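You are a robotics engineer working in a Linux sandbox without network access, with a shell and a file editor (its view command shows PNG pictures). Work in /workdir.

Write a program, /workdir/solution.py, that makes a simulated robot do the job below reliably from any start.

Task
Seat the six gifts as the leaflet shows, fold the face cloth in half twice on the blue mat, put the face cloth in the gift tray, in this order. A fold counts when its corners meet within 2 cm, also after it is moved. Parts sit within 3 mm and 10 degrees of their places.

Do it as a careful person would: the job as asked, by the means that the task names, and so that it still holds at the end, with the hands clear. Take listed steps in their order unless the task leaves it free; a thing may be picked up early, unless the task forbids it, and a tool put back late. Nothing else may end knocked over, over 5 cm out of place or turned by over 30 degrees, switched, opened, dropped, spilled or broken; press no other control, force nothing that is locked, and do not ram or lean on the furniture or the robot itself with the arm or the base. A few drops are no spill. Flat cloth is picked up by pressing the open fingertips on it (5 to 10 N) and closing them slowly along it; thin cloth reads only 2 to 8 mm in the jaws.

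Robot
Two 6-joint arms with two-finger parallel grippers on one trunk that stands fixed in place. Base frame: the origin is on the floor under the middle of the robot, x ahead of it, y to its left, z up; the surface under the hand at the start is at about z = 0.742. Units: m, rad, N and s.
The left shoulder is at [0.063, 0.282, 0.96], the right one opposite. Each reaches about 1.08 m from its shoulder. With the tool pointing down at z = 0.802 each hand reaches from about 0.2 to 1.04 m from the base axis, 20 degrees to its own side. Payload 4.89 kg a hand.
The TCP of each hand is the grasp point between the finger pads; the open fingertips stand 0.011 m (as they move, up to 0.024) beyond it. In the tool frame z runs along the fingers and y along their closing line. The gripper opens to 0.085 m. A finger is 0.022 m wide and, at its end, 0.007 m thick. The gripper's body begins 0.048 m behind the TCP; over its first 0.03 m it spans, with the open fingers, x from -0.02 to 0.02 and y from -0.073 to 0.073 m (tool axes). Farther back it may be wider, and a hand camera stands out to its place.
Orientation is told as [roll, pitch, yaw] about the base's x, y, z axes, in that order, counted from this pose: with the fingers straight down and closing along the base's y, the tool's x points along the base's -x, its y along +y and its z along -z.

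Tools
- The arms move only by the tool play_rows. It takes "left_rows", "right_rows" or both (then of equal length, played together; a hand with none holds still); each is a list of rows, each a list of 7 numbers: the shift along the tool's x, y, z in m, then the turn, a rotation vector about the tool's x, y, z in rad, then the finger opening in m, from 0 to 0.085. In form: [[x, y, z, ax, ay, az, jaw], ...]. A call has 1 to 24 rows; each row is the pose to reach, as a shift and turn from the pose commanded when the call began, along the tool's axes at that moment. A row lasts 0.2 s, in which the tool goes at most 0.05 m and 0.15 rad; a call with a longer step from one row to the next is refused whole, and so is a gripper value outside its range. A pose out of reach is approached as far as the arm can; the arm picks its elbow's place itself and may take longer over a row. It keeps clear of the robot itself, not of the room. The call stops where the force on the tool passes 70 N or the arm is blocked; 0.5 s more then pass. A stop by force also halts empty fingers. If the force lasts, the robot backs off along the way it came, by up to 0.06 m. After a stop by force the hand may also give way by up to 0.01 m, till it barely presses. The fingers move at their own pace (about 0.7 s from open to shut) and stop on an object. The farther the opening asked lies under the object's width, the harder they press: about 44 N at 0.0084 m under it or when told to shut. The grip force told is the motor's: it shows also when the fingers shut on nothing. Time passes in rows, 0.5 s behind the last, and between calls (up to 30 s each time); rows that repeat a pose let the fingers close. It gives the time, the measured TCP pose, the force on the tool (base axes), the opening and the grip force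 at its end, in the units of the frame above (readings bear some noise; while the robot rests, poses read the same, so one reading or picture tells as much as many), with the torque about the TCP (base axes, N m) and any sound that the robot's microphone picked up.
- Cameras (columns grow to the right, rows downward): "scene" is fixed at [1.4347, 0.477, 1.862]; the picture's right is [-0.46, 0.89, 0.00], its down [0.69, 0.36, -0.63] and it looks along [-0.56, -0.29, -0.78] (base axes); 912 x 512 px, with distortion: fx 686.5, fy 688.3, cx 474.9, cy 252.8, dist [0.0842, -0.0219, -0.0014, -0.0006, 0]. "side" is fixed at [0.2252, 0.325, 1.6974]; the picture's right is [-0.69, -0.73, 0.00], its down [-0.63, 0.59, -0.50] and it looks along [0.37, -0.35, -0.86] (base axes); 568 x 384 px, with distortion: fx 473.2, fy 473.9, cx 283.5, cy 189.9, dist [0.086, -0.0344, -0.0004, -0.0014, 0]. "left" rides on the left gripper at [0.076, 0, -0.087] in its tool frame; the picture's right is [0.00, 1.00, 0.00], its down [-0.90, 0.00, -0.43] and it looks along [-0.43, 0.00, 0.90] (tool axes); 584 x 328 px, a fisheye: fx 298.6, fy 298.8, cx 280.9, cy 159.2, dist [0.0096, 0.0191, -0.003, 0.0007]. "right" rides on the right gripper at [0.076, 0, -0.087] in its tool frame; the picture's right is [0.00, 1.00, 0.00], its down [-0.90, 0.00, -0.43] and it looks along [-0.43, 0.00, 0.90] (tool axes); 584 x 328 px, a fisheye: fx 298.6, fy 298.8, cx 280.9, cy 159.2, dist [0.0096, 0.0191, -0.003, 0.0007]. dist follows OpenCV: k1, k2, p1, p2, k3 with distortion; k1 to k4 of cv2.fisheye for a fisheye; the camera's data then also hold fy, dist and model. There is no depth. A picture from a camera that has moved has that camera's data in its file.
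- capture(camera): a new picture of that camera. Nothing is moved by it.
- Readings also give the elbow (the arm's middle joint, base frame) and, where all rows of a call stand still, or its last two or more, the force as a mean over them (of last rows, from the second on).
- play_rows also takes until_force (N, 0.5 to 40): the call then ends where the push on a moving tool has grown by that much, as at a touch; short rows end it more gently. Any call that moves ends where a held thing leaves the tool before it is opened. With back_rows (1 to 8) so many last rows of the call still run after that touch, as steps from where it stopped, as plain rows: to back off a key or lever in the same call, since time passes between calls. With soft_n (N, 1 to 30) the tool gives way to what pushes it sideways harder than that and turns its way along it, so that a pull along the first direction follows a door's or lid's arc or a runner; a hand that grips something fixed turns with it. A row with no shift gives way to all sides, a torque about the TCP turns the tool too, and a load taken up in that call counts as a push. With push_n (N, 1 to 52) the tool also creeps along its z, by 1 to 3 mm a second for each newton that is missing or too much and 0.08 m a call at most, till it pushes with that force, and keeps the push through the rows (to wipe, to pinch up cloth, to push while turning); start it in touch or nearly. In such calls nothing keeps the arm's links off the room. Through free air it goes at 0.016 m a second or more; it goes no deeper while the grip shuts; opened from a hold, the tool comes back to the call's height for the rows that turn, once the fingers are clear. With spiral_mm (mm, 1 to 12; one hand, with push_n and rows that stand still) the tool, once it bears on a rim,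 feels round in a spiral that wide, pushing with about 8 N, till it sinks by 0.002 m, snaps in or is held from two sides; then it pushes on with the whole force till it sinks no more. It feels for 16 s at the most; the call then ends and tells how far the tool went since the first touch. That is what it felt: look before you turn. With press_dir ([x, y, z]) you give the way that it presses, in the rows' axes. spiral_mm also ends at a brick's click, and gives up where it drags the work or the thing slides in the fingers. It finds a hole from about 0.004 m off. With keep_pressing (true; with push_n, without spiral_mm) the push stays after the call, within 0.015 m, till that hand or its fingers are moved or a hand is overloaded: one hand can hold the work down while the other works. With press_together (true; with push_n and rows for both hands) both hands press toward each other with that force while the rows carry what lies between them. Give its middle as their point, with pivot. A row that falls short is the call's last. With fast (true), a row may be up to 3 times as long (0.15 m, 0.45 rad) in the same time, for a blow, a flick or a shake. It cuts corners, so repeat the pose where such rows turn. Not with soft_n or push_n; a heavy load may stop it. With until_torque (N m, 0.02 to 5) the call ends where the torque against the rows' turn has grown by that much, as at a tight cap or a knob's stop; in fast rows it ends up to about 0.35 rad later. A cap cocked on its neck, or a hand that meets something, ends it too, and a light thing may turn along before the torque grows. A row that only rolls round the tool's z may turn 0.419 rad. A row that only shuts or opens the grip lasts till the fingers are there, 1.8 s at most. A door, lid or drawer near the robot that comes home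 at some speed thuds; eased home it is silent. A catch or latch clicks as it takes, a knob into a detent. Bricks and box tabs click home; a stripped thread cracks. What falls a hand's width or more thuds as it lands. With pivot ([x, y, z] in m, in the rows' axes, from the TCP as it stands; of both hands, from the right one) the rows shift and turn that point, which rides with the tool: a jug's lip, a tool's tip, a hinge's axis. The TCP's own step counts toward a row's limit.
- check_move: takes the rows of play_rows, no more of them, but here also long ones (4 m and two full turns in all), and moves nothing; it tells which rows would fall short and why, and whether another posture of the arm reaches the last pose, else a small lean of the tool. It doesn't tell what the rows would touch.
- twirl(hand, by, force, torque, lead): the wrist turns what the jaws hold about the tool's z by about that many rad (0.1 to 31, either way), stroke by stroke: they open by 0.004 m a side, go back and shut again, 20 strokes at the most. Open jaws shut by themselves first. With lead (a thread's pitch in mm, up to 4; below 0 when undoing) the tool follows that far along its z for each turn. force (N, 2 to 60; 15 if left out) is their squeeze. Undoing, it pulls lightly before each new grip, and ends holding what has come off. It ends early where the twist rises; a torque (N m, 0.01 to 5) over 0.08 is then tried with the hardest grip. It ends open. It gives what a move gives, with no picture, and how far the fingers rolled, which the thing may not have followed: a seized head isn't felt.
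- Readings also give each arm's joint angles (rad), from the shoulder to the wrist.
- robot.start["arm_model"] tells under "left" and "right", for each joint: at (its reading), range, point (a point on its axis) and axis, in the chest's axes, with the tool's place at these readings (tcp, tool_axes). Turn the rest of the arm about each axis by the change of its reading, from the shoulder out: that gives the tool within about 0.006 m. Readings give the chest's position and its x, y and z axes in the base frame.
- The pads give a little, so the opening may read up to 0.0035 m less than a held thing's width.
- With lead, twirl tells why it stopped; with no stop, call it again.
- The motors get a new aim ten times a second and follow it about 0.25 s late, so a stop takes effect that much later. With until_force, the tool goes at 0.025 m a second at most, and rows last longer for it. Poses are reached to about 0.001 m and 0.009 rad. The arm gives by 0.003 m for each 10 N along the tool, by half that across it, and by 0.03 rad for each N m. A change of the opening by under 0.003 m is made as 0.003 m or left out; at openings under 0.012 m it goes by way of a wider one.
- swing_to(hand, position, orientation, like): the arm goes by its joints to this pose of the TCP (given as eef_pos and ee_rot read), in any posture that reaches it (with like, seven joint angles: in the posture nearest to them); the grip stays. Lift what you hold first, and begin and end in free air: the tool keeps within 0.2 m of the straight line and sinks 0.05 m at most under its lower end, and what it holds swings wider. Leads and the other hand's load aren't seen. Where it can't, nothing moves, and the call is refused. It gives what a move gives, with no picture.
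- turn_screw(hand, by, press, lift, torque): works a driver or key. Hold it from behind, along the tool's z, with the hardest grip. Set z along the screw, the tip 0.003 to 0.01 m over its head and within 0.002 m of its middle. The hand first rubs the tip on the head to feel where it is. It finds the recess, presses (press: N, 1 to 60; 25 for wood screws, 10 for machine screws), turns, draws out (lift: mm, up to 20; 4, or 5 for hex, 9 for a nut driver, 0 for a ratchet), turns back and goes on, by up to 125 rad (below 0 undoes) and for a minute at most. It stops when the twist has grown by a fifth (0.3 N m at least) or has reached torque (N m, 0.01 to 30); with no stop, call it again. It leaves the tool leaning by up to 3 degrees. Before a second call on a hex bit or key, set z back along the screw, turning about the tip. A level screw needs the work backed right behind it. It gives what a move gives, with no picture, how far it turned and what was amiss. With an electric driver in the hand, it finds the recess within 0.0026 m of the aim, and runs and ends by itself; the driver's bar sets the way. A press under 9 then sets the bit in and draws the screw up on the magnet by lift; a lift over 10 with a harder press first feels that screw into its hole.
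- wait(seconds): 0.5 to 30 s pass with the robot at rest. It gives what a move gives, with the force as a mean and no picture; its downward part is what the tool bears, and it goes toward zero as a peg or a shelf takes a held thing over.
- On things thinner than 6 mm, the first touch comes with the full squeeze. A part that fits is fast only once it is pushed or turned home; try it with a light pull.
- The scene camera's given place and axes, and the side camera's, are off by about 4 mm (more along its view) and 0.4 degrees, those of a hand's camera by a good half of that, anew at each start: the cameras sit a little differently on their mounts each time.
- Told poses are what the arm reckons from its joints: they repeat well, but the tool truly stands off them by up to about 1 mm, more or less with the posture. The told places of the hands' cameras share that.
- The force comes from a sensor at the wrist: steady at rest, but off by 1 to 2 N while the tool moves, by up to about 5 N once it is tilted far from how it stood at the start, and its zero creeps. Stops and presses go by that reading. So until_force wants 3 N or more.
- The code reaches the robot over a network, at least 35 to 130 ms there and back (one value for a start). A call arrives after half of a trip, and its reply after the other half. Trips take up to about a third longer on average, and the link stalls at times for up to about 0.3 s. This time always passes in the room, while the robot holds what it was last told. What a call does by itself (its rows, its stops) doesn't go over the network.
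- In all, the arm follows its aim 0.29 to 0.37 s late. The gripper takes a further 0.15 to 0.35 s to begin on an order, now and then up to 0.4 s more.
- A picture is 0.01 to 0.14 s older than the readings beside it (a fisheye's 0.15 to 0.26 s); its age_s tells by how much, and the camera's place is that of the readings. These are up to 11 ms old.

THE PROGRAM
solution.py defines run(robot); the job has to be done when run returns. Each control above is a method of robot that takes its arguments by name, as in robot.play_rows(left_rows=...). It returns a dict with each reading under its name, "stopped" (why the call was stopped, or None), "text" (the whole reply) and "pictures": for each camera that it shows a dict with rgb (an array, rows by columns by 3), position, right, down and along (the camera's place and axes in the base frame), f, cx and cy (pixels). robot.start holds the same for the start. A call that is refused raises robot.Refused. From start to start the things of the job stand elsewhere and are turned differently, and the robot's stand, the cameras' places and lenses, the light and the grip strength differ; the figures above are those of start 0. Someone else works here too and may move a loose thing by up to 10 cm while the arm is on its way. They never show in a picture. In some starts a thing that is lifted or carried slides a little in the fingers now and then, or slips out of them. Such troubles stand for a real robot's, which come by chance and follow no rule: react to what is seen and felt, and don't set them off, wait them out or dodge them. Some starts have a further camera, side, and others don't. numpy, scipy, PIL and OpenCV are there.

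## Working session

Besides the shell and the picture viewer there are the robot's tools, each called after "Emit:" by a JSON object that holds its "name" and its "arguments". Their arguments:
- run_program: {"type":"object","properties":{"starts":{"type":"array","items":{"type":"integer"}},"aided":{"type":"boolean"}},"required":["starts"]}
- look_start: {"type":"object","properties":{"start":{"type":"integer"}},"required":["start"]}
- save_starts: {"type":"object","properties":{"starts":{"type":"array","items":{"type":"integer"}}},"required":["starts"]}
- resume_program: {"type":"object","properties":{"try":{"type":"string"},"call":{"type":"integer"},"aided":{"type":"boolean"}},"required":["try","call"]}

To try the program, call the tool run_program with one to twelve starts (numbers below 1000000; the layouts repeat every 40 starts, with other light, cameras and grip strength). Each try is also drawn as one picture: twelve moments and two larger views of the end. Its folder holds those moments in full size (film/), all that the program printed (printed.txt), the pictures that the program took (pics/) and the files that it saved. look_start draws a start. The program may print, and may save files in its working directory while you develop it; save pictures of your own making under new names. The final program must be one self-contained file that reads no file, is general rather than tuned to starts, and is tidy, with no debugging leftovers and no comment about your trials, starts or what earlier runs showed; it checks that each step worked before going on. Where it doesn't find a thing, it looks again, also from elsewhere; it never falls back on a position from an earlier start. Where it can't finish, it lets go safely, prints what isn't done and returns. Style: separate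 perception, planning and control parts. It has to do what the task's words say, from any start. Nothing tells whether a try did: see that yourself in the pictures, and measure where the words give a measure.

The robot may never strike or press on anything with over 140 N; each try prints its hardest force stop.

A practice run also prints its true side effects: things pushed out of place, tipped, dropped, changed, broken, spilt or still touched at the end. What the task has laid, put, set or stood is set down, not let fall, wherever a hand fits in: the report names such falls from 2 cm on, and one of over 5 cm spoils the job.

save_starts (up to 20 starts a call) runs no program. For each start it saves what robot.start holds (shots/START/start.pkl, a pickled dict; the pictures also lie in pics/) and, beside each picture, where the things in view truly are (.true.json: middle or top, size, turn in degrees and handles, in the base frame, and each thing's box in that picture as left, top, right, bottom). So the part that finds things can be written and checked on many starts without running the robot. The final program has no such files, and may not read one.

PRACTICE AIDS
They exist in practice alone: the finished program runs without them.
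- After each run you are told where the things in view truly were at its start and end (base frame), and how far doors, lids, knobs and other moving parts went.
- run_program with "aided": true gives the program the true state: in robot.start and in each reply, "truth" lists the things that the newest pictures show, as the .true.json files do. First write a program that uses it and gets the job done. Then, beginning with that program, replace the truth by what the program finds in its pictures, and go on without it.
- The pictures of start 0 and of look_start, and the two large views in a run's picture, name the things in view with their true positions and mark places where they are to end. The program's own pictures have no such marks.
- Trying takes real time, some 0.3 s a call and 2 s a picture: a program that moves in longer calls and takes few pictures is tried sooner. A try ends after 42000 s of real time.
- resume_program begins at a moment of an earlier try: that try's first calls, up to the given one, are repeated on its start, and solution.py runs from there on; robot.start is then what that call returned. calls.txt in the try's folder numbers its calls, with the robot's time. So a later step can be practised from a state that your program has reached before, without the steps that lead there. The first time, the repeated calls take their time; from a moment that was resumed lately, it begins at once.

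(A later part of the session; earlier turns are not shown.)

```bash
cd /workdir && cat src/45_plan_cloth.py src/65_control_cloth.py src/90_run.py
```

```text
# A knot of a stroke on the cloth: the fingertips' place, the heading along which they close, their
# opening, the wrist's tilt toward that heading, and whether the tool may lean to gain reach.
Knot = namedtuple("Knot", "point heading opening tilt loose", defaults=(0.0, 0.0, True))
# How a hand does a stroke: on which side its camera is, and its pitch about the closing line.
STYLES = [(side, pitch) for pitch in (0.0, 0.15, -0.15, 0.3, -0.3, 0.45, -0.45) for side in (1, -1)]

PINCH = 0.04
PINCH_SLIDE = 0.4 * PINCH
CLOTH_HOVER = TABLE + 0.085
# The first fold puts the upper layer this far toward the end that stays down in the second, to
# make up for the shorter way of the inner layers round the second crease.
LAYER_LEAD = 0.009


def knot_pose(hand, knot, style):
    side, pitch = style
    axes = leaned(tool_axes(knot.heading + side * np.pi / 2, pitch), direction(knot.heading), knot.tilt)
    home = unit((ARM_BASE[hand] - knot.point)[:2])
    for lean in np.arange(0, 0.81 if knot.loose else 0.01, 0.04):
        tool = leaned(axes, home, lean)
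        rise = 0.011 * abs(tool[2, 0]) + knot.opening / 2 * (abs(tool[2, 1]) - abs(axes[2, 1]))
        pose = tips_at(knot.point + UP * rise, tool, knot.opening)
        if wrist_span(hand, pose) < UPPER_ARM + FOREARM - 0.012:
            break
    return pose


def stroke_options(bench, hand, knots):
    """Each style in which a hand can do a stroke, the most upright first, with the arm's postures."""
    for style in STYLES:
        arms = []
        for knot in knots:
            pose = knot_pose(hand, knot, style)
            arm = posture(hand, pose)
            if bench.margin(hand, pose) < 0 or bench.tray_room(arm) < 0:
                break
            if arms and abs(arm.roll - arms[-1].roll) > np.pi:
                break
            arms.append(arm)
        else:
            yield style, arms


def plan_styles(bench, strokes):
    """A style for each hand so that they can do their strokes together, or None."""
    options = [stroke_options(bench, hand, knots) for hand, knots in strokes.items()]
    if len(options) == 1:
        return next(({hand: style for hand in strokes} for style, _ in options[0]), None)
    first = list(options[0])
    pairs = itertools.product(first, options[1] if first else ())
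    for (a, one), (b, other) in sorted(pairs, key=lambda p: abs(p[0][0][1]) + abs(p[1][0][1])):
        if min(map(arm_gap, one, other)) > 0.02:
            return dict(zip(strokes, (a, b)))
    return None


def slant(styles):
    return np.inf if styles is None else sum(abs(pitch) for _, pitch in styles.values())


def pinch_knots(point, inward):
    """Above a point, open on the cloth there, and shut."""
    return [Knot(at_height(point, CLOTH_HOVER), inward, PINCH, 0.0, False),
            Knot(at_height(point, TABLE + 0.007), inward, PINCH, 0.0, False),
            Knot(at_height(point + PINCH_SLIDE * direction(inward), TABLE + 0.004), inward, 0.0, 0.0, False)]


def scoop_knots(edge, inward, thickness, floor=TABLE, count=14):
    """The inner finger rests on the layers while the outer one, on the mat, pushes them up to it."""
    knots, way = [], direction(inward)
    for opening in np.linspace(0.046 + 0.6 * thickness, 0.004 + thickness, count + 1):
        tilt = np.arcsin(thickness / (opening + 0.007))
        inset = 0.034 + 0.55 * thickness - opening / 2 * np.cos(tilt)
        z = floor + thickness - 0.0015 - opening / 2 * np.sin(tilt)
        knots.append(Knot(at_height(edge + inset * way, z), inward, opening, -tilt, False))
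    return [knots[0]._replace(point=at_height(knots[0].point, CLOTH_HOVER))] + knots


def arc_knots(start, end, height, tilt, count=16):
    """From a knot over an arc to a point, where the fingers open and brush the edge out flat."""
    knots, way = [], at_height(direction(start.heading))
    for t in np.linspace(0, 1, count + 1)[1:]:
        point = start.point + (end - start.point) * (t / 2 + (1 - np.cos(np.pi * t)) / 4)
        knots.append(Knot(point + UP * height * np.sin(np.pi * t), start.heading, 0.0,
                          start.tilt + (tilt - start.tilt) * t))
    return knots + [Knot(end + way * run, start.heading, 0.035, tilt) for run in (0.012, 0.072)]


def first_fold_strokes(square, hands, toward, count=16):
    """Corners 0 and 3 of the square go onto 1 and 2; toward is 1 to lead to 3's side, else -1."""
    strokes, across = {}, unit(square[2] - square[1])
    for hand, held, met, side in zip(hands, square[[0, 3]], square[[1, 2]], (1, -1)):
        way, inset = unit(met - held), 0.013 * side * across
        pinch = pinch_knots(held + inset + 0.025 * way, heading(way))
        end = at_height(met + inset - 0.056 * way + toward * LAYER_LEAD * across, TABLE + 0.016)
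        strokes[hand] = pinch + arc_knots(pinch[-1], end, 0.065, 0.0, count)
    return strokes


def second_fold_stroke(moving, staying, to_crease, count=14):
    """The double corner at one end of the strip goes onto the one at its other end."""
    way, inset = unit(staying - moving), 0.045 * to_crease
    scoop = scoop_knots(moving + inset, heading(way), 0.008, count=count)
    end = at_height(staying + inset - 0.035 * way, TABLE + 0.03)
    return scoop + arc_knots(scoop[-1], end, 0.065, 0.0, count)


def best_hand(bench, knots):
    """The hand that does a stroke most nearly upright: its stroke and style, or None."""
    hands = sorted(HANDS, key=lambda hand: norm(ARM_BASE[hand] - knots[0].point))
    styles = min((plan_styles(bench, {hand: knots}) for hand in hands), key=slant)
    return styles and ({hand: knots for hand in styles}, styles)


Folding = namedtuple("Folding", "slant square hands toward")


def plan_folding(bench, square):
    """How to do both folds and then get at the corners, with side 3-0 of the square going first."""
    if box_distance(bench.mat, MAT, np.vstack([square[1:3], (square[:2].mean(0), square[2:].mean(0))])).max() > -0.01:
        return None
    plans, to_crease = [], unit(square[0] - square[1])
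    for toward, (moving, staying) in ((1, square[[1, 2]]), (-1, square[[2, 1]])):
        first, hands = min((slant(plan_styles(bench, first_fold_strokes(square, hands, toward, 2))), hands)
                           for hands in (HANDS, HANDS[::-1]))
        if not np.isfinite(first):
            continue
        later = [best_hand(bench, knots) for knots in (
            second_fold_stroke(moving, staying, to_crease, 2),
            scoop_knots(staying + 0.04 * to_crease, heading(moving - staying), 0.015, count=1))]
        if all(later):
            plans.append(Folding(first + 2 * sum(slant(styles) for _, styles in later), square, hands, toward))
    return min(plans, key=lambda plan: plan.slant, default=None)


def folding_places(bench):
    """Squares on the free part of the mat, those best within both arms' reach first."""
    rated = []
    for centre in Chart(bench.mat, MAT - CLOTH, 0.02).points.reshape(-1, 2):
        for angle in bench.mat[2] + np.radians(np.arange(0, 360, 15)):
            square = to_world(np.array([*centre, angle]), centred_box((CLOTH, CLOTH)))
            if box_distance(bench.mat, MAT, square).max() > -0.035:
                continue
            if box_distance(bench.tray, TRAY, np.linspace(square, np.roll(square, 1, 0), 6)).min() < 0.045:
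                continue
            far = np.array([norm(square - ARM_BASE[hand][:2]) for hand in HANDS]) - (0, 0.06, 0.06, 0)
            stretch = min(max(far[0, :2].max(), far[1, 2:].max()), max(far[1, :2].max(), far[0, 2:].max()))
            rated.append((max(stretch, 0.8) + 0.1 * stretch - 0.05 * np.cos(angle)
                          + 0.2 * abs(to_local(bench.mat, centre)[1]), square))
    return [square for _, square in sorted(rated, key=lambda r: r[0])]


def plan_workplace(bench):
    """The square on which the cloth is best spread out for folding."""
    plans = []
    for square in folding_places(bench):
        plans += filter(None, [plan_folding(bench, square)])
        if plans and (plans[-1].slant == 0 or len(plans) == 10):
            break
    if not plans:
        raise Unfinished("there is no room within reach to fold the face cloth")
    return min(plans, key=lambda plan: plan.slant).square


def corner_pinch(outline, corner, inward):
    """The point nearest to a corner at which both open fingers stand on the cloth, or None."""
    ring = np.float32(outline[::3])
    spots = turned([(x, y) for x in (-PINCH / 2, PINCH / 2) for y in (-0.006, 0.006)], inward)
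    points = Chart((*corner.point, inward), (0.11, 0.11), 0.003).points.reshape(-1, 2)
    for point in points[np.argsort(norm(points - corner.point))]:
        if all(cv2.pointPolygonTest(ring, tuple(point + spot), True) > 0.004 for spot in spots):
            return point
    return None


def lay_knots(pinch, end, way, hang, closing):
    """Lift the cloth clear, then draw it down onto the mat so that it trails from the end that way."""
    def knot(run, height, opening=0.0):
        return Knot(at_height(end + run * way, TABLE + height), closing, opening)

    raised = pinch[-1]._replace(point=pinch[-1].point + UP * 0.5 * hang, loose=True)
    top = knot(hang + 0.06, hang + 0.06)
    between = [Knot(raised.point + t * (top.point - raised.point) + UP * 0.2 * t * (1 - t),
                    raised.heading + t * wrap(closing - raised.heading)) for t in (1 / 3, 2 / 3)]
    return pinch + [raised, *between, top, knot(hang / 2 + 0.035, hang / 2 + 0.035), knot(0.045, 0.035),
                    knot(0.005, 0.015), knot(0.0, 0.005), knot(-PINCH_SLIDE, 0.005, PINCH),
                    knot(-0.03, 0.012, PINCH), knot(-0.03, 0.08, PINCH)]


def sharpness(corner):
    """From 0 to 1: how much a corner of the outline looks like one of the cloth's own."""
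    return np.interp(np.degrees(corner.angle), (20, 60, 80, 100, 130), (0.7, 0.8, 1, 1, 0))


def plan_drag(bench, outline, corners, square):
    """Strokes and styles for one hand to lay the cloth along a diagonal by one of its corners."""
    for corner, turn in itertools.product(corners, (0.0, 0.8, -0.8, 1.6)):
        point = corner_pinch(outline, corner, corner.inward + turn)
        for k in (0, 3, 1, 2) if point is not None else ():
            way = unit(square[k - 2] - square[k])
            plan = best_hand(bench, lay_knots(pinch_knots(point, corner.inward + turn),
                                              square[k] + 0.06 * way, way, 0.31, heading(way) + turn))
            if plan:
                return plan
    return None


def plan_spread(bench, outline, pair, square):
    """Strokes and styles for both hands to lay the cloth on the square by two of its corners."""
    grips = []
    for corner, partner in (pair, pair[::-1]):
        off = wrap(corner.inward - heading(partner.point - corner.point))
        square_on = corner.angle > 1.2 and abs(abs(off) - corner.angle / 2) < 0.45
        inward = corner.inward + square_on * np.sign(off) * corner.angle / 2
        point = corner_pinch(outline, corner, inward)
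        if point is None:
            return None
        grips.append((pinch_knots(point, inward), np.sign(off) * (np.pi / 2 if square_on else 1.0),
                      0.013 if square_on else 0.028))
    plans = []
    for k, hands, order in itertools.product((0, 1, 3, 2), (HANDS, HANDS[::-1]), (1, -1)):
        ends, way = square[[k, k - 1]][::order], unit(square[k - 3] - square[k])
        strokes = {}
        for hand, (pinch, off, inset), end, partner in zip(hands, grips, ends, ends[::-1]):
            strokes[hand] = lay_knots(pinch, end + inset * unit(partner - end) + 0.045 * way, way, 0.215,
                                      heading(partner - end) + off)
        styles = plan_styles(bench, strokes)
        if styles:
            turned_over = direction(strokes[hands[0]][-1].heading) @ way < 0
            plans.append((slant(styles) + 0.2 * (k > 0) + 0.1 * turned_over, strokes, styles))
            if plans[-1][0] == 0:
                break
    return min(plans, key=lambda plan: plan[0])[1:] if plans else None


def plan_unfolding(bench, outline, square, chance):
    """The next move toward a flat cloth; chance varies the choice so that no failure repeats."""
    corners = sorted(outline_corners(outline), key=lambda corner: -(
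        sharpness(corner) + 8 * norm(corner.point - outline.mean(0))
        - 2 * norm(corner.point) + chance()))

    def promise(pair):
        a, b = pair
        apart = norm(a.point - b.point)
        along = [abs(abs(wrap(p.inward - heading(q.point - p.point))) - p.angle / 2) for p, q in (pair, pair[::-1])]
        return (sharpness(a) + sharpness(b) - 0.3 * sum(along) + chance()
                + np.interp(apart, (0.12, 0.22, 0.245, 0.258, 0.275), (0, 0.6, 1.2, 1.2, -1)))

    pairs = [pair for pair in itertools.combinations(corners, 2)
             if 0.13 < norm(pair[0].point - pair[1].point) < 0.275 and area(outline) > 0.36 * CLOTH ** 2]
    rated = sorted(((promise(pair), pair) for pair in pairs), key=lambda r: -r[0])[:5]
    plans = [(score, plan_spread(bench, outline, pair, square)) for score, pair in rated]
    plans = [(score - 0.5 * slant(plan[1]), plan) for score, plan in plans if plan]
    if plans:
        return max(plans, key=lambda p: p[0])[1]
    nearest = outline[norm(outline).argmin()]
    return plan_drag(bench, outline, corners + [Corner(nearest, heading(outline.mean(0) - nearest), np.pi)], square)


class ClothFolder:
    """Spreads the face cloth, folds it twice and lays it in the tray."""

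    def __init__(self, arms, eyes, bench):
        self.arms, self.eyes, self.bench = arms, eyes, bench
        self.random = np.random.default_rng(0)

    def trace(self, strokes, styles, part, **options):
        return self.arms.follow({hand: [knot_pose(hand, knot, styles[hand]) for knot in knots[part]]
                                 for hand, knots in strokes.items()}, **options)

    def get_ready(self, strokes, styles, outline):
        """Bring the hands to their first knots, and see that the cloth still lies as it did."""
        goals = {hand: knot_pose(hand, knots[0], styles[hand]) for hand, knots in strokes.items()}
        for hand in goals if len(goals) == 1 else ():
            self.arms.clear_way(hand, [knot_pose(hand, knot, styles[hand]) for knot in strokes[hand]])
        for hand in (*goals, *goals):
            now = self.arms.pose(hand)
            if norm(now.position - goals[hand].position) > 0.012 or turn_between(now, goals[hand]) > 0.08:
                self.arms.travel(hand, goals[hand])
        if any(norm(self.arms.pose(hand).position - goal.position) > 0.012 for hand, goal in goals.items()):
            raise Setback("the arms are in each other's way")
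        hand = next(iter(goals))
        if not lies_as_before(self.eyes.view(hand), outline, strokes[hand][0].point):
            raise Setback("the face cloth has moved")

    def pinch(self, strokes, styles):
        """Press the open fingertips on the cloth and close them along it."""
        near = {hand: [knots[1]._replace(point=knots[1].point + UP * 0.02)] for hand, knots in strokes.items()}
        self.trace(near, styles, slice(None), step=0.02)
        self.trace(strokes, styles, slice(1, 2), step=0.004, until_force=6)
        paths = {}
        for hand, knots in strokes.items():
            now, slide = self.arms.pose(hand), at_height(knots[2].point - knots[1].point)
            paths[hand] = [Pose(now.position + t * slide, now.axes, PINCH * (1 - t))
                           for t in np.clip(np.arange(-3, 8) / 6, 0, 1)]
        self.arms.play(paths, push_n=7)
        self.expect_cloth(strokes)

    def expect_cloth(self, hands, least=0.002):
        if min(self.arms.width(hand) for hand in hands) < least:
            raise Setback("the fingers did not get the face cloth")

    def spread(self):
        """Lay the cloth out until it is flat where it can be folded; gives its outline and the plan."""
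        workplace = plan_workplace(self.bench)
        for count in range(6):
            try:
                outline = self.eyes.find_cloth()
                quad = flat_square(outline)
                plans = [plan_folding(self.bench, np.roll(quad, k, 0)) for k in range(4) if quad is not None]
                if any(plans):
                    return outline, min(filter(None, plans), key=lambda plan: plan.slant)
                plan = plan_unfolding(self.bench, outline, workplace, lambda: self.random.normal(0, 0.03 * count))
                if plan is None:
                    raise Setback("no hand reaches the face cloth")
                self.get_ready(*plan, outline)
                self.pinch(*plan)
                self.trace(*plan, slice(3, 7), step=0.03)
                self.trace(*plan, slice(7, 10), step=0.025)
                self.trace(*plan, slice(10, 12), step=0.003)
                self.trace(*plan, slice(12, None), step=0.012)
                self.bench.cloth = workplace
            except Setback:
                self.arms.let_go()
        raise Unfinished("the face cloth could not be spread out")

    def fold_once(self, outline, plan):
        strokes = first_fold_strokes(plan.square, plan.hands, plan.toward)
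        styles = plan_styles(self.bench, first_fold_strokes(plan.square, plan.hands, plan.toward, 2))
        self.get_ready(strokes, styles, outline)
        self.pinch(strokes, styles)
        self.fold_over(strokes, styles, 3)

    def fold_over(self, strokes, styles, first):
        self.trace(strokes, styles, slice(first, first + 4))
        self.trace(strokes, styles, slice(first + 4, -2))
        self.trace(strokes, styles, slice(-2, -1), step=0.003)
        self.trace(strokes, styles, slice(-1, None), step=0.01)
        for hand in strokes:
            self.arms.rise(hand, CLOTH_HOVER)


def run(robot):
    bench = Bench()
    arms = Arms(robot, bench)
    eyes = Eyes(robot, arms, bench)
    try:
        views = persist(arms, eyes.survey, 2, "the bench could not be surveyed")
        chart = Chart(bench.mat, MAT, 0.01)
        pink = ndimage.binary_opening(chart.draw(views[0], ["pink"], TABLE + 0.015)["pink"] > 0.5, iterations=2)
        bench.cloth = chart.points[pink]
        for gift in GIFTS:
            eyes.find_gift(gift, views)
        GiftPacker(arms, eyes, bench).seat_all()
        folder = ClothFolder(arms, eyes, bench)
        folder.fold_once(*folder.spread())
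        eyes.find_cloth()
    except (Unfinished, Setback) as trouble:
        arms.let_go()
        print("Not done:", trouble)
```

```bash
cd /workdir && cat src/60_control.py
```

```text
# ======================================================================================
# Control
# ======================================================================================

ALL_YAWS = np.radians(np.arange(-180, 180, 30))


class Setback(Exception):
    """A move did not go as planned; the step has to look again and start over."""


def persist(arms, step, tries, failure):
    """Do a step, letting go and starting it over after each setback."""
    last = None
    for _ in range(tries):
        try:
            return step()
        except Setback as setback:
            last = setback
            arms.let_go()
    raise Unfinished(f"{failure} ({last})")


class Arms:
    """Moves the two hands and keeps their latest readings."""

    def __init__(self, robot, bench):
        self.robot, self.bench, self.readings = robot, bench, robot.start
        self.openings = {hand: min(OPEN, max(0.0, self.width(hand))) for hand in HANDS}

    def width(self, hand):
        return self.readings[hand + "_width"]

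    def holds(self, hand):
        return self.readings[hand + "_grip_force"] > 3 and self.width(hand) > 0.002

    def force(self, hand):
        return np.array(self.readings[hand + "_ft_force"])

    def pose(self, hand):
        roll, pitch, yaw = self.readings[hand + "_ee_rot"]
        return Pose(np.array(self.readings[hand + "_eef_pos"]), tool_axes(yaw, pitch, roll),
                    self.openings[hand])

    def poses(self):
        return {hand: self.pose(hand) for hand in HANDS}

    def play(self, paths, **options):
        """Play one pose a row for each hand; tells whether a touch that was asked for ended it."""
        for first in range(0, len(next(iter(paths.values()))), 24):
            rows = {}
            for hand, path in paths.items():
                now = self.pose(hand)
                rows[hand + "_rows"] = [np.concatenate([
                    (pose.position - now.position) @ now.axes,
                    Rotation.from_matrix(now.axes.T @ pose.axes).as_rotvec(),
                    [np.clip(pose.opening, 0, OPEN)]]).tolist() for pose in path[first:first + 24]]
            try:
                self.readings = self.robot.play_rows(**rows, **options)
            except self.robot.Refused as refusal:
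                raise Setback(f"a move was refused: {refusal}") from refusal
            self.openings.update({hand: rows[hand + "_rows"][-1][6] for hand in paths})
            stopped = self.readings["stopped"]
            if stopped and ("spiral_mm" in options or "as was asked" in stopped):
                return True
            if stopped:
                raise Setback(stopped)
        return False

    def follow(self, ways, step=0.04, turn=0.13, **options):
        """Lead the hands together along straight lines through their poses."""
        paths = {hand: [self.pose(hand)] for hand in ways}
        for goals in zip(*ways.values()):
            count, excess = 1, np.inf
            while excess > 1:
                share = np.linspace(0, 1, count + 1)
                legs = [sweep(hand, paths[hand][-1], goal, share) for hand, goal in zip(ways, goals)]
                excess = max(max(norm(a.position - b.position) / step, turn_between(a, b) / turn)
                             for leg in legs for a, b in zip(leg, leg[1:]))
                count = max(count + 1, int(count * excess))
            for hand, leg in zip(ways, legs):
                paths[hand] += leg[1:]
        return self.play({hand: path[1:] + path[-1:] for hand, path in paths.items()}, **options)

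    def move(self, hand, *way, **options):
        return self.follow({hand: way}, **options)

    def grip(self, hand, opening):
        """Open or shut the fingers and wait until they are there or hold something."""
        for _ in range(3):
            before = self.width(hand)
            self.play({hand: [self.pose(hand)._replace(opening=opening)] * 2})
            if abs(self.width(hand) - opening) < 0.002 or abs(self.width(hand) - before) < 0.0005:
                return

    def rise(self, hand, z):
        """Lift the fingertips to at least a height, drawing the arm in if it is at full stretch."""
        now = self.pose(hand)
        if tips(now)[2] < z - 0.005:
            goal = shifted(now, UP * (z - tips(now)[2]))
            lacking = max(0.0, 0.01 - posture(hand, goal).slack)
            self.move(hand, shifted(goal, lacking * unit(ARM_BASE[hand] - goal.position)))

    def travel(self, hand, goal):
        """Go to a pose through free air, sending the other arm to rest if it is in the way."""
        other = HANDS[hand == "left"]
        if not self._try_route(hand, goal):
            for resting in (other, hand, other):
                if self._try_route(resting, rest_pose(resting)) and self._try_route(hand, goal):
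                    break
            else:
                raise Setback(f"the {hand} arm has no free way")
        now = self.pose(hand)
        if norm(now.position - goal.position) > 0.012 or turn_between(now, goal) > 0.08:
            raise Setback(f"the {hand} hand fell short")

    def clear_way(self, hand, way):
        """Send the other arm to rest if it stands near these poses."""
        other = HANDS[hand == "left"]
        beside = posture(other, self.pose(other))
        if min(arm_gap(posture(hand, pose), beside) for pose in way) < 0.03:
            if not self._try_route(other, rest_pose(other)):
                raise Setback(f"the {other} arm is in the way")

    def clear_view(self, hand, target):
        """Send the other arm to rest if it may hide what this hand is to look at."""
        other = HANDS[hand == "left"]
        if norm((posture(other, self.pose(other)).centres - target)[:, :2]).min() < 0.28:
            self._try_route(other, rest_pose(other))

    def _try_route(self, hand, goal):
        other = HANDS[hand == "left"]
        beside = posture(other, self.pose(other))
        way = (arm_gap(posture(hand, goal), beside) > 0.01
               and self.bench.route(hand, self.pose(hand), goal, beside))
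        if way:
            self.move(hand, *way)
        return bool(way)

    def let_go(self):
        """Set down whatever the hands hold, open them and lift them clear."""
        for hand in HANDS:
            for step in (self._lower, self._open, lambda h: self.rise(h, TABLE + 0.11)):
                try:
                    step(hand)
                except Setback:
                    continue

    def _lower(self, hand):
        if self.holds(hand):
            now = self.pose(hand)
            self.move(hand, shifted(now, UP * min(0.0, TABLE + 0.012 - tips(now)[2])),
                      step=0.005, until_force=5)

    def _open(self, hand):
        self.grip(hand, np.clip(self.width(hand) + 0.007, 0.03, OPEN))

    def rest(self, hand):
        if norm(self.pose(hand).position - rest_pose(hand).position) > 0.02:
            self.travel(hand, rest_pose(hand))


class Eyes:
    """Takes pictures, moving a hand where that is needed, and keeps the bench up to date."""

    def __init__(self, robot, arms, bench):
        self.robot, self.arms, self.bench = robot, arms, bench
        self.fixed = [name for name in robot.start["pictures"] if name not in HANDS] or ["scene"]
        self.balances, self.mounts = {}, {}

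    def view(self, camera, picture=None):
        if picture is None:
            time.sleep(0.3)  # pictures lag, so the arm has to have been still for a moment
            picture = self.robot.capture(camera=camera)["pictures"][camera]
        view = View(picture, self.balances.get(camera), self.mounts.get(camera),
                    self.arms.width(camera) if camera in HANDS else None)
        self.balances[camera] = view.balance
        return view

    def look_at(self, target, distance, hands=HANDS, yaws=ALL_YAWS, raised=0.0):
        plan = plan_look(self.bench, hands, target, distance, yaws, raised, self.arms.poses())
        if plan is None:
            return None
        try:
            self.arms.travel(*plan)
        except Setback:
            return None
        return self.view(plan[0])

    def look_around(self):
        """Views of the mat from one place after another."""
        for camera in self.fixed:
            yield self.view(camera)
        for spot in ((0, 0), (-0.22, 0), (0.22, 0), (-0.1, 0.15), (-0.1, -0.15)):
            view = self.look_at(at_height(to_world(self.bench.mat, spot), TABLE), 0.42)
            if view:
                yield view

    def survey(self):
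        """Find the mat, the leaflet and the tray; gives the views that were used."""
        bench = self.bench
        views = [self.view(*item) for item in self.robot.start["pictures"].items()]
        bench.mat = find_mat(views) if views else None
        if bench.mat is None:
            for hand in HANDS:
                self.arms.rise(hand, rest_pose(hand).position[2])
                views.append(self.view(hand))
                self.arms.rest(hand)
            views += [self.view(camera) for camera in self.fixed]
            bench.mat = find_mat(views)
        if bench.mat is None:
            raise Unfinished("the blue mat was not found")
        for hand in HANDS:
            self.arms.rise(hand, TABLE + LEAFLET_HEIGHT + 0.04)
        overview = self.look_at(at_height(bench.mat, TABLE), 0.46)
        views += [overview] if overview else []
        bench.leaflet_sides = (leaflet_side(views, bench.mat),)
        self.find_tray(views)
        return views

    def find_tray(self, views=(), may_move=True):
        mat, earlier = self.bench.mat, self.bench.tray if self.mounts else None
        found = [find_tray(view, mat, earlier) for view in views]
        further = (find_tray(view, mat, earlier) for view in (self.look_around() if may_move else ()))
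        for score, pose in itertools.chain(sorted(found, key=lambda f: -f[0]), further):
            if score > 0.4:
                self.bench.tray = pose
                return
        raise Setback("the gift tray was not found")

    def track_tray(self, view):
        """Update the tray from a close view; tells whether it could be measured exactly."""
        bench = self.bench
        pose = measure_tray(view, bench.tray)
        if pose is None:
            pose = measure_tray(view, find_tray(view, bench.mat, bench.tray if self.mounts else None)[1])
        if pose is not None:
            bench.tray = pose
        return pose is not None

    def view_insert(self, hands, turn, distance):
        """A view of the insert from one side, in which the tray has been measured."""
        target = at_height(to_world(self.bench.tray, box(*INSERT).mean(0)), INSERT_TOP)
        yaws = heading(target - ARM_BASE[hands[0]]) + turn + np.array([-0.3, 0.0, 0.3])
        view = self.look_at(target, distance, hands, yaws)
        if view and not self.track_tray(view):
            self.find_tray()
            raise Setback("the tray is not where it was")
        return view

    def views_of_insert(self, hand, sides):
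        views = []
        for turn, distance in sides:
            before = self.bench.tray
            view = self.view_insert([hand], turn, distance)
            if views and norm(before[:2] - self.bench.tray[:2]) > (0.004 if hand in self.mounts else 0.016):
                raise Setback("the tray has moved")
            views += [view] if view else []
        return views

    def calibrate(self, hand):
        """Find how a hand's camera sits on its mount, from views of the insert from all sides."""
        views = self.views_of_insert(hand, ((0.0, 0.3), (-1.7, 0.2), (1.7, 0.2)))
        self.mounts[hand] = np.zeros(6)
        if len(views) > 1:
            shots = [shot for view in views for shot in tray_shots(view, self.bench.tray)]
            self.bench.tray, self.mounts[hand], _ = fit_edges(
                shots, self.bench.tray, (0.014, 0.006, 0.002), fit_mount=True)

    def check_gifts(self):
        """Look at the insert from two sides and keep as seated only the gifts that show so."""
        hand = min(self.mounts or HANDS, key=lambda h: norm(ARM_BASE[h][:2] - self.bench.tray[:2]))
        views = self.views_of_insert(hand, ((-1.2, 0.2), (1.2, 0.2)))
        views += self.views_of_insert(hand, ((0.0, 0.2),)) if len(views) < 2 else []
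        self.bench.seated = {gift for gift in GIFTS if sits_in(views, gift, self.bench.pocket(gift))}
        for gift in self.bench.seated:
            self.bench.loose.pop(gift, None)

    def find_gift(self, gift, views=()):
        chart = Chart(self.bench.mat, MAT + (0.16, 0.04), 0.002)
        found = [spot_gift(view, gift, chart, self.bench.tray) for view in views]
        further = (spot_gift(view, gift, chart, self.bench.tray) for view in self.look_around())
        while not found or max(f[0] for f in found) < (0.55 if gift.period else 0.72):
            sighting = next(further, None)
            if sighting is None:
                break
            found.append(sighting)
        score, spot = max(found, key=lambda f: f[0])
        if score < 0.3:
            raise Unfinished(f"the {gift.name} was not found")
        self.bench.loose[gift] = spot

    def find_cloth(self, z=TABLE + 0.004, distance=0.48):
        """The cloth's outline, taken to be at a height, from a hand's view that shows all of it."""
        bench = self.bench
        guesses = [bench.cloth.mean(0)] if len(bench.cloth) else []
        guesses += [to_world(bench.mat, (x, 0)) for x in (0.0, 0.2, -0.2)]
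        partial = None
        for count in range(5):
            target = at_height(guesses[0], z)
            hands = sorted(HANDS, key=lambda h: (h not in self.mounts, norm(ARM_BASE[h] - target)))
            for hand in hands[::-1] if count == 3 else hands:
                self.arms.clear_view(hand, target)
                view = self.look_at(target, distance + 0.03 * min(count, 2), [hand], raised=0.14)
                if view:
                    break
            outline, whole = cloth_outline(view or self.view(self.fixed[0]), bench.mat, z)
            if outline is None:
                guesses.append(guesses.pop(0))
                continue
            bench.cloth, partial, guesses[0] = outline[::10], outline, outline.mean(0)
            if whole and view:
                break
        if partial is None:
            raise Unfinished("the face cloth was not found")
        return partial

    def gift_near(self, view, gift, point, span=0.24):
        """The exact spot of a gift that lies near a point in a close view, or None."""
        score, spot = spot_gift(view, gift, Chart((*point[:2], 0.0), (span, span), 0.0015),
                                self.bench.tray)
        return measure_gift(view, gift, spot) if score > 0.45 else None


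class GiftPacker:
    """Seats the gifts in the insert, one after the other."""

    def __init__(self, arms, eyes, bench):
        self.arms, self.eyes, self.bench = arms, eyes, bench

    def seat_all(self):
        for _ in range(3):
            for gift in GIFTS:
                if gift not in self.bench.seated:
                    persist(self.arms, lambda: self.seat(gift), 7, f"the {gift.name} is not seated")
            persist(self.arms, self.eyes.check_gifts, 3, "the gifts could not be checked")
            if len(self.bench.seated) == len(GIFTS):
                return
        raise Unfinished("not seated: " + ", ".join(g.name for g in GIFTS if g not in self.bench.seated))

    def seat(self, gift):
        if gift not in self.bench.loose:
            self.eyes.find_gift(gift)
        for _ in range(3):
            plan, stage = self.approach(gift)
            origin = self.bench.loose[gift]
            hang = self.pick_up(gift, plan)
            if stage is None:
                return self.insert(gift, plan, hang, origin)
            self.put_aside(gift, plan, hang, stage)
        raise Setback(f"the {gift.name} cannot be brought to its pocket")

    def plan(self, gift):
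        """A transfer to the pocket, or else to a stage; one askew on the tray goes by a stage."""
        bench, now, favoured = self.bench, self.arms.poses(), self.eyes.mounts
        spot = bench.loose[gift]
        plan = plan_transfer(bench, gift, spot, bench.pocket(gift), now, favoured)
        if plan and spot.foot <= TRAY_FLOOR:
            return plan, None
        stage = plan_staging(bench, gift, spot, now, favoured)
        if stage is None:
            del bench.loose[gift]
            raise Setback(f"no hand can take the {gift.name}")
        return plan_transfer(bench, gift, spot, stage, now, favoured), stage

    def approach(self, gift):
        """Hover over a gift until a close view shows it right under the hand."""
        for _ in range(4):
            plan, stage = self.plan(gift)
            if plan.hand not in self.eyes.mounts:
                self.eyes.calibrate(plan.hand)
            expected = self.bench.loose.pop(gift)
            grasp = gift_grasp(gift, expected, plan.yaw, plan.pitch)
            self.arms.travel(plan.hand, shifted(grasp, UP * HOVER)._replace(
                opening=min(OPEN, grasp.opening + plan.spread)))
            spot = self.eyes.gift_near(self.eyes.view(plan.hand), gift, expected.pose)
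            if spot is None:
                raise Setback(f"the {gift.name} is not where it was")
            twist = wrap(spot.pose[2] - expected.pose[2], gift.period) if gift.period else 0.0
            spot.pose[2] = expected.pose[2] + twist
            self.bench.loose[gift] = spot
            if norm(spot.pose[:2] - expected.pose[:2]) < 0.008 and abs(twist) < 0.12:
                return plan, stage
        raise Setback(f"the {gift.name} could not be measured")

    def pick_up(self, gift, plan):
        """Grip a gift; gives how far its foot hangs below the TCP."""
        arms, hand, spot = self.arms, plan.hand, self.bench.loose.pop(gift)
        grasp = gift_grasp(gift, spot, plan.yaw, plan.pitch)
        spread = grasp._replace(opening=arms.openings[hand])
        arms.move(hand, shifted(spread, UP * 0.028))
        if arms.move(hand, spread, step=0.005, until_force=8):
            raise Setback("a finger met something")
        arms.grip(hand, grasp.opening - 0.0055)
        if not arms.holds(hand) or arms.width(hand) > grasp.opening + 0.003:
            raise Setback(f"the {gift.name} is not in the fingers")
        return arms.pose(hand).position[2] - spot.foot

    def held_at(self, gift, plan, hang, goal):
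        """The hand's pose that has the held gift standing at a spot."""
        end = gift_grasp(gift, goal, plan.yaw + plan.turn, plan.pitch)
        return Pose(at_height(end.position, goal.foot + hang), end.axes, self.arms.openings[plan.hand])

    def carry(self, gift, plan, hang, goal):
        arms, hand, end = self.arms, plan.hand, self.held_at(gift, plan, hang, goal)
        if self.bench.margin(hand, end) < -0.005:
            raise Setback("the place is out of this hand's reach")
        way = carry_way(self.bench, gift, hand, arms.pose(hand), end, hang)
        arms.clear_way(hand, way)
        arms.move(hand, *way, step=0.016, turn=0.1)

    def lower(self, hand, end):
        """Go down until the held gift touches; gives how far above the end pose that was."""
        arms = self.arms
        above = shifted(end, UP * (arms.pose(hand).position[2] - end.position[2]))
        arms.move(hand, above, shifted(end, UP * min(0.02, above.position[2] - end.position[2])), step=0.012)
        arms.move(hand, shifted(end, -UP * 0.01), step=0.002, until_force=5)
        return arms.pose(hand).position[2] - end.position[2]

    def release(self, hand):
        self.arms.grip(hand, self.arms.width(hand) + 0.007)
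        self.arms.move(hand, shifted(self.arms.pose(hand), UP * HOVER))

    def put_aside(self, gift, plan, hang, spot):
        self.carry(gift, plan, hang, spot)
        self.lower(plan.hand, self.held_at(gift, plan, hang, spot))
        self.release(plan.hand)
        self.bench.loose[gift] = spot

    def insert(self, gift, plan, hang, origin):
        """Set the held gift into its pocket, and see that it sits there."""
        arms, hand = self.arms, plan.hand
        try:
            self.hover(gift, plan, hang)
        except Setback:
            if arms.holds(hand):
                self.put_aside(gift, plan._replace(turn=0.0), hang, origin)
                self.eyes.find_tray()
            raise
        if self.lower(hand, self.held_at(gift, plan, hang, self.bench.pocket(gift))) > 0.0065:
            arms.play({hand: [arms.pose(hand)] * 3}, push_n=7, spiral_mm=4)
        self.release(hand)
        arms.grip(hand, OPEN)
        view = self.eyes.view(hand)
        self.eyes.track_tray(view)
        if not sits_in([view], gift, self.bench.pocket(gift)):
            spot = self.eyes.gift_near(view, gift, self.bench.pocket(gift).pose)
            self.bench.loose.update({gift: spot} if spot else {})
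            raise Setback(f"the {gift.name} did not go into its pocket")
        self.bench.seated.add(gift)

    def hover(self, gift, plan, hang):
        """Carry the gift on until a close view shows its pocket right under it."""
        for _ in range(4):
            aim = self.bench.pocket(gift)
            self.carry(gift, plan, hang, aim)
            if not self.eyes.track_tray(self.eyes.view(plan.hand)):
                self.eyes.find_tray([self.eyes.view(camera) for camera in self.eyes.fixed], False)
            elif norm(self.bench.pocket(gift).pose[:2] - aim.pose[:2]) < 0.008:
                return
        raise Setback("the pocket could not be measured")
```

```bash
cd /workdir && cat build.py exp/dbg.py res.py exp/r1.py lg.sh cv.py cz.py ed.py; ls runs t exp
```

```text
import glob,sys
s=''.join(open(f).read() for f in sorted(glob.glob('/workdir/src/*.py')))
open('/workdir/sol.py','w').write(s)
if len(sys.argv)>1:
    open('/workdir/solution.py','w').write(s+''.join('\n'+open(f).read() for f in sys.argv[1:] if f!='final'))
import pickle,functools,traceback
np.set_printoptions(precision=4,suppress=True,linewidth=250)
LOG=open('log.txt','w'); TR={}; ST={'n':0,'t':0}
def log(*a): print(f"[{ST['n']} t{ST['t']:.0f}]",*a,file=LOG,flush=True)
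class Spy:
    def __init__(s,r): s.r=r; s.start=r.start; s.Refused=r.Refused; s.note(r.start)
    def note(s,r):
        ST['t']=r.get('time',ST['t'])
        for n in {t['name'] for t in r.get('truth') or []}: TR[n]=[t for t in r['truth'] if t['name']==n]
    def __getattr__(s,n):
        def f(**k):
            r=getattr(s.r,n)(**k); ST['n']+=1; s.note(r)
            if r.get('stopped') and 'as was asked' not in r['stopped']: log('STOP',r['stopped'])
            if 'sound' in r.get('text','').lower(): log('SOUND',[l for l in r['text'].split('\n') if 'sound' in l.lower()])
            if n=='capture':
                with open('caps.pkl','ab') as o: pickle.dump(dict(n=ST['n'],t=ST['t'],cam=k['camera'],truth=r.get('truth'),width=ST['arms'].readings.get(k['camera']+'_width'),mount=ST['eyes'].mounts.get(k['camera']),mat=ST['eyes'].bench.mat,tray=ST['eyes'].bench.tray,who=[f.name for f in traceback.extract_stack()[-8:-1] if f.name!='g']),o)
            return r
        return f
def after(cls,name,fn=None):
    o=getattr(cls,name) if cls else globals()[name]
    def g(*a,**k):
        try: r=o(*a,**k)
        except (Setback,Unfinished) as e:
            A=ST['arms']; getattr(e,'logged',0) or log(name,'!!',str(e)[:70],*([[(A.width(h),A.readings[h+'_grip_force']) for h in HANDS]] if 'fingers' in str(e) else [a[2].position,A.pose(a[1]).position,turn_between(a[2],A.pose(a[1])),A.readings[a[1]+'_joint angles'],posture(a[1],a[2])[:2]] if 'short' in str(e) else [])); e.logged=1; raise
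        if fn: fn(r,*a,**k)
        return r
    setattr(cls,name,g) if cls else globals().__setitem__(name,g)
def terr(gift,pose):
    T=TR.get('guest soap' if 'soap' in gift.name else gift.name)
    if not T: return 'no truth'
    t=min(T,key=lambda t:norm(t['centre'][:2]-pose[:2])); return f"err {((pose[:2]-t['centre'][:2])*1000).round(1)} {wrap(np.degrees(pose[2])-t['yaw'],np.degrees(gift.period)) if gift.period else 0:.0f}deg foot {t['foot_top_z'][0]} tilt {t['tilt']}"
after(Arms,'__init__',lambda r,s,*a: ST.update(arms=s)); after(Eyes,'__init__',lambda r,s,*a: ST.update(eyes=s))
after(Eyes,'calibrate',lambda r,s,h: log('mount',h,(s.mounts[h]*1000).round(1),'tray',s.bench.tray,[t['centre'] for t in TR.get('gift tray',[]) if 'centre' in t]))
after(GiftPacker,'approach',lambda r,s,g: log(g.name,r[0].hand,np.round(r[0][1:],3),r[1] or '',terr(g,s.bench.loose[g].pose)))
after(GiftPacker,'seat',lambda r,s,g: log('   seated',terr(g,s.bench.pocket(g).pose))); after(Eyes,'find_gift'); after(Arms,'travel')
after(GiftPacker,'lower',lambda r,s,h,e: log('   touch %.1f'%(r*1000),s.arms.force(h)))
after(Eyes,'check_gifts',lambda r,s: log('CHECK',len(s.bench.seated),[terr(g,s.bench.pocket(g).pose) for g in GIFTS if g not in s.bench.seated or 'foot 0.766 tilt 0' not in terr(g,s.bench.pocket(g).pose)]))
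after(Arms,'play',lambda r,s,p,**k: 'spiral_mm' in k and log('   spiral',[l[:200] for l in s.readings['text'].split('\n') if ':' not in l[:22] or 'spiral' in l][:2],((s.pose(list(p)[0]).position-list(p.values())[0][0].position)*1000).round(1)))
after(Eyes,'track_tray',lambda r,s,v: r or log('tray lost'))
def own(): return np.array(TR['face cloth'][0]['own_corners'])
def fc(r,s,*a,**k):
    with open('state%d.pkl'%ST['n'],'wb') as o: pickle.dump(dict(mat=s.bench.mat,tray=s.bench.tray,leaf=s.bench.leaflet_sides,mounts=s.mounts,cloth=s.bench.cloth),o)
    if 'face cloth' not in TR: return log('cloth',round(area(r)/CLOTH**2,2))
    K=own(); log('cloth area %.2f true %.2f'%(area(r)/CLOTH**2,TR['face cloth'][0]['lies_open']),'sides',(norm(K-np.roll(K,-1,0))*1000).round().astype(int),'diag',(norm(K[:2]-K[2:])*1000).round().astype(int),'cand',' '.join('%d:%d/%d°'%(norm(K[:,:2]-c.point).argmin(),norm(K[:,:2]-c.point).min()*1000,np.degrees(c.angle)) for c in outline_corners(r)))
after(Eyes,'find_cloth',fc)
after(ClothFolder,'pinch',lambda r,s,S,st: log('   pinch',[(h[0],st[h],round(s.arms.width(h)*1000,1),*([int(norm(own()[:,:2]-S[h][1].point[:2]).argmin()),round(norm(own()[:,:2]-S[h][1].point[:2]).min()*1000)] if TR else [])) for h in S]))
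after(ClothFolder,'get_ready')
_run=run
def run(robot):
    t=time.time()
    try: _run(Spy(robot))
    finally: log('real',round(time.time()-t))
"""python res.py exp/x.py run:start:n ...  -> solution.py that resumes with the pickled benches (picked by robot time)"""
import sys,pickle,subprocess,numpy as np
S={}
for a in sys.argv[2:]:
    r,s,n=a.split(':'); d='runs/%s_start%s'%(r,s); st=pickle.load(open(d+'/state%s.pkl'%n,'rb'))
    t=[float(l.split()[1]) for l in open(d+'/calls.txt') if l.split()[0]==n][0]; st['n']=int(n); S[t]=st
open('exp/_res.py','w').write('from numpy import array\nSTATES=%s\n'%repr(S)+'''
def _run(robot):
    st=STATES[min(STATES,key=lambda t:abs(t-robot.start['time']))]; ST['n']=st['n']
    bench=Bench(); bench.mat,bench.tray,bench.leaflet_sides,bench.cloth=st['mat'],st['tray'],st['leaf'],st['cloth']; bench.seated=set(GIFTS)
    if 'left_width' not in robot.start: robot.start=robot.wait(seconds=.5)
    robot.start=dict(robot.start,pictures={})
    arms=Arms(robot,bench); eyes=Eyes(robot,arms,bench); eyes.mounts=st['mounts']
    trial(ClothFolder(arms,eyes,bench),arms,eyes,bench,st)
''')
subprocess.run(['python','build.py','exp/dbg.py','exp/_res.py',sys.argv[1]])
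def trial(f,arms,eyes,bench,st):
    def rep(tag,cam='scene'):
        eyes.view(cam); K=own(); log(tag,'z',((K[:,2]-TABLE)*1000).round(),'sides',(norm(K-np.roll(K,-1,0))*1000).round(),'diag',(norm(K[:2]-K[2:])*1000).round(),arms.width(h),arms.readings[h+'_grip_force'])
    wp=plan_workplace(bench); o=eyes.find_cloth(); plan=plan_unfolding(bench,o,wp,lambda:0); h=list(plan[0])[0]; g=HANDS[h=='left']
    f.get_ready(*plan,o); f.pinch(*plan); f.trace(*plan,slice(3,4),step=.03)
    p=arms.pose(h)._replace(position=np.array([.75,-.1,1.16])); arms.move(h,p)
    arms.travel(g,Pose(np.array([.55,.2,1.0]),tool_axes(-1.0,-1.5),OPEN)); rep('hang',g)
    for amp,ax in ((.07,UP),(.14,UP),(.1,np.array([0,1,0])),(.1,np.array([1,0,0]))):
        arms.play({h:[shifted(p,ax*amp*k) for k in (1,0,1,0,1,0,0,0,0)]},fast=True); rep('shake',g)
for d in runs/$1*; do echo "== ${d#runs/}"; grep -v "touch\|  seated\|mount\|  err \|spiral\|STOP\|) err " $d/log.txt | sed 's/ t[0-9]*\]/]/' | cut -c1-${3:-230} | uniq -f1 -c | sed 's/^ *1 //' | head -${2:-30}; done
import sys,glob,os
sys.path.insert(0,'/workdir/t')
from caps import *; from dev import *; from sol import *
rows=[]; S=float(os.environ.get('S',.44)); N=int(os.environ.get('N',7)); px=1760//N
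for d in sorted(glob.glob('runs/%s*'%sys.argv[1])):
    C,F=caps(d); row=[]; F=F[-len(C):]
    for i,(c,f) in enumerate(zip(C,F)):
        if 'find_cloth' in c['who'] and os.path.exists(d+'/state%d.pkl'%c['n']):
            p=loadpic(f); t=get(c['truth'] or [],'face cloth'); ol=cloth_outline(View(p,None,c['mount'],c['width']),c['mat'])[0]
            o=np.array([*(ol.min(0)+ol.max(0))/2,.746]); r=S/px; im=rect(p,o,[0,-1,0],[-1,0,0],S,S,r)[:px,:px].copy(); U=lambda k:(int((o[1]-k[1])/r+px/2),int((o[0]-k[0])/r+px/2))
            if t:
                for j,k in enumerate(t[0]['own_corners']): cv2.circle(im,U(k),2,(0,255,0),-1); cv2.putText(im,str(j),U(k),0,.4,(0,0,0),1)
            cv2.putText(im,d[-3:]+':%d'%c['n'],(2,12),0,.45,(0,255,255),1); row.append(cv2.resize(im,(px,px)))
    row=eval('row[%s]'%(sys.argv[2] if len(sys.argv)>2 else ':'))[:N]
    if row: rows.append(row)
if os.environ.get('FLAT'): a=sum(rows,[]); rows=[a[i:i+N] for i in range(0,len(a),N)]
M=max(map(len,rows)); cv2.imwrite('v/m0.png',np.vstack([np.hstack(r+[np.zeros_like(r[0])]*(M-len(r))) for r in rows]))
import sys,glob,os
sys.path.insert(0,'/workdir/t')
from caps import *; from dev import *; from sol import *
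ims=[];L=[]
for a in sys.argv[1:]:
    r,s,n=a.split(':'); d='runs/%s_start%s'%(r,s); C,F=caps(d); F=F[-len(C):]; i=[c['n'] for c in C].index(int(n)); c=C[i]
    v=View(loadpic(F[i]),None,c['mount'],c['width']); ol=cloth_outline(v,c['mat'])[0]; o=(ol.min(0)+ol.max(0))/2
    ch=Chart((*o,0),(.32,.32),.00056); P=ch.points.transpose(1,0,2)[::-1,::-1]; px=v.project(at_height(P,.746)); g=sample(np.log(v.rgb[...,1]+4),px); m=sample(v.mask('pink'),px)>.5
    im=np.uint8(np.clip((g-np.median(g[m]))*400+150,0,255)); ims.append(cv2.cvtColor(im,cv2.COLOR_GRAY2BGR)); L.append(a); print(a,(v.origin-[*o,.746]).round(2),np.median(v.rgb[v.mask('pink')>0],0))
montage(ims,3,'v/m0.png',L)
import glob
def _f(a):
    F=[f for f in sorted(glob.glob('/workdir/src/*.py')) if a in open(f).read()]; assert len(F)==1 and open(F[0]).read().count(a)==1,(a,F); return F[0]
def sub(a,b,new):
    p=_f(a); s=open(p).read(); i=s.index(a); j=s.index(b,i+1) if b else len(s); open(p,'w').write(s[:i]+new+s[j:])
def rep(a,b):
    p=_f(a); s=open(p).read(); open(p,'w').write(s.replace(a,b))
exp:
_res.py
base.py
d1.py
dbg.py
e1.py
e10.py
e11.py
e12.py
e2.py
e3.py
e4.py
e5.py
e6.py
e7.py
e8.py
e9.py
r1.py

runs:
003_start0
004_start0
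005_start23
006_start23
007_start23
008_start23
009_start23
010_start23
011_start23
012_start23
013_start23
014_start23
015_start23
016_start23
017_start23
018_start23
020_start13
020_start16
020_start17
020_start25
020_start5
020_start8
021_start41
021_start42
021_start45
021_start48
021_start50
021_start53
021_start56
021_start58
021_start63
021_start65
021_start70
021_start71
022_start41
022_start42
022_start50
022_start58
022_start65
022_start71
023_start65
023_start71
023_start81
023_start83
023_start87
023_start89
024_start83

t:
ba.py
caps.py
col.py
feat.py
fplan.py
hs.py
inhand.py
lay.py
plan.py
r65.py
states.py
survey.py
tray.py
unf.py
```

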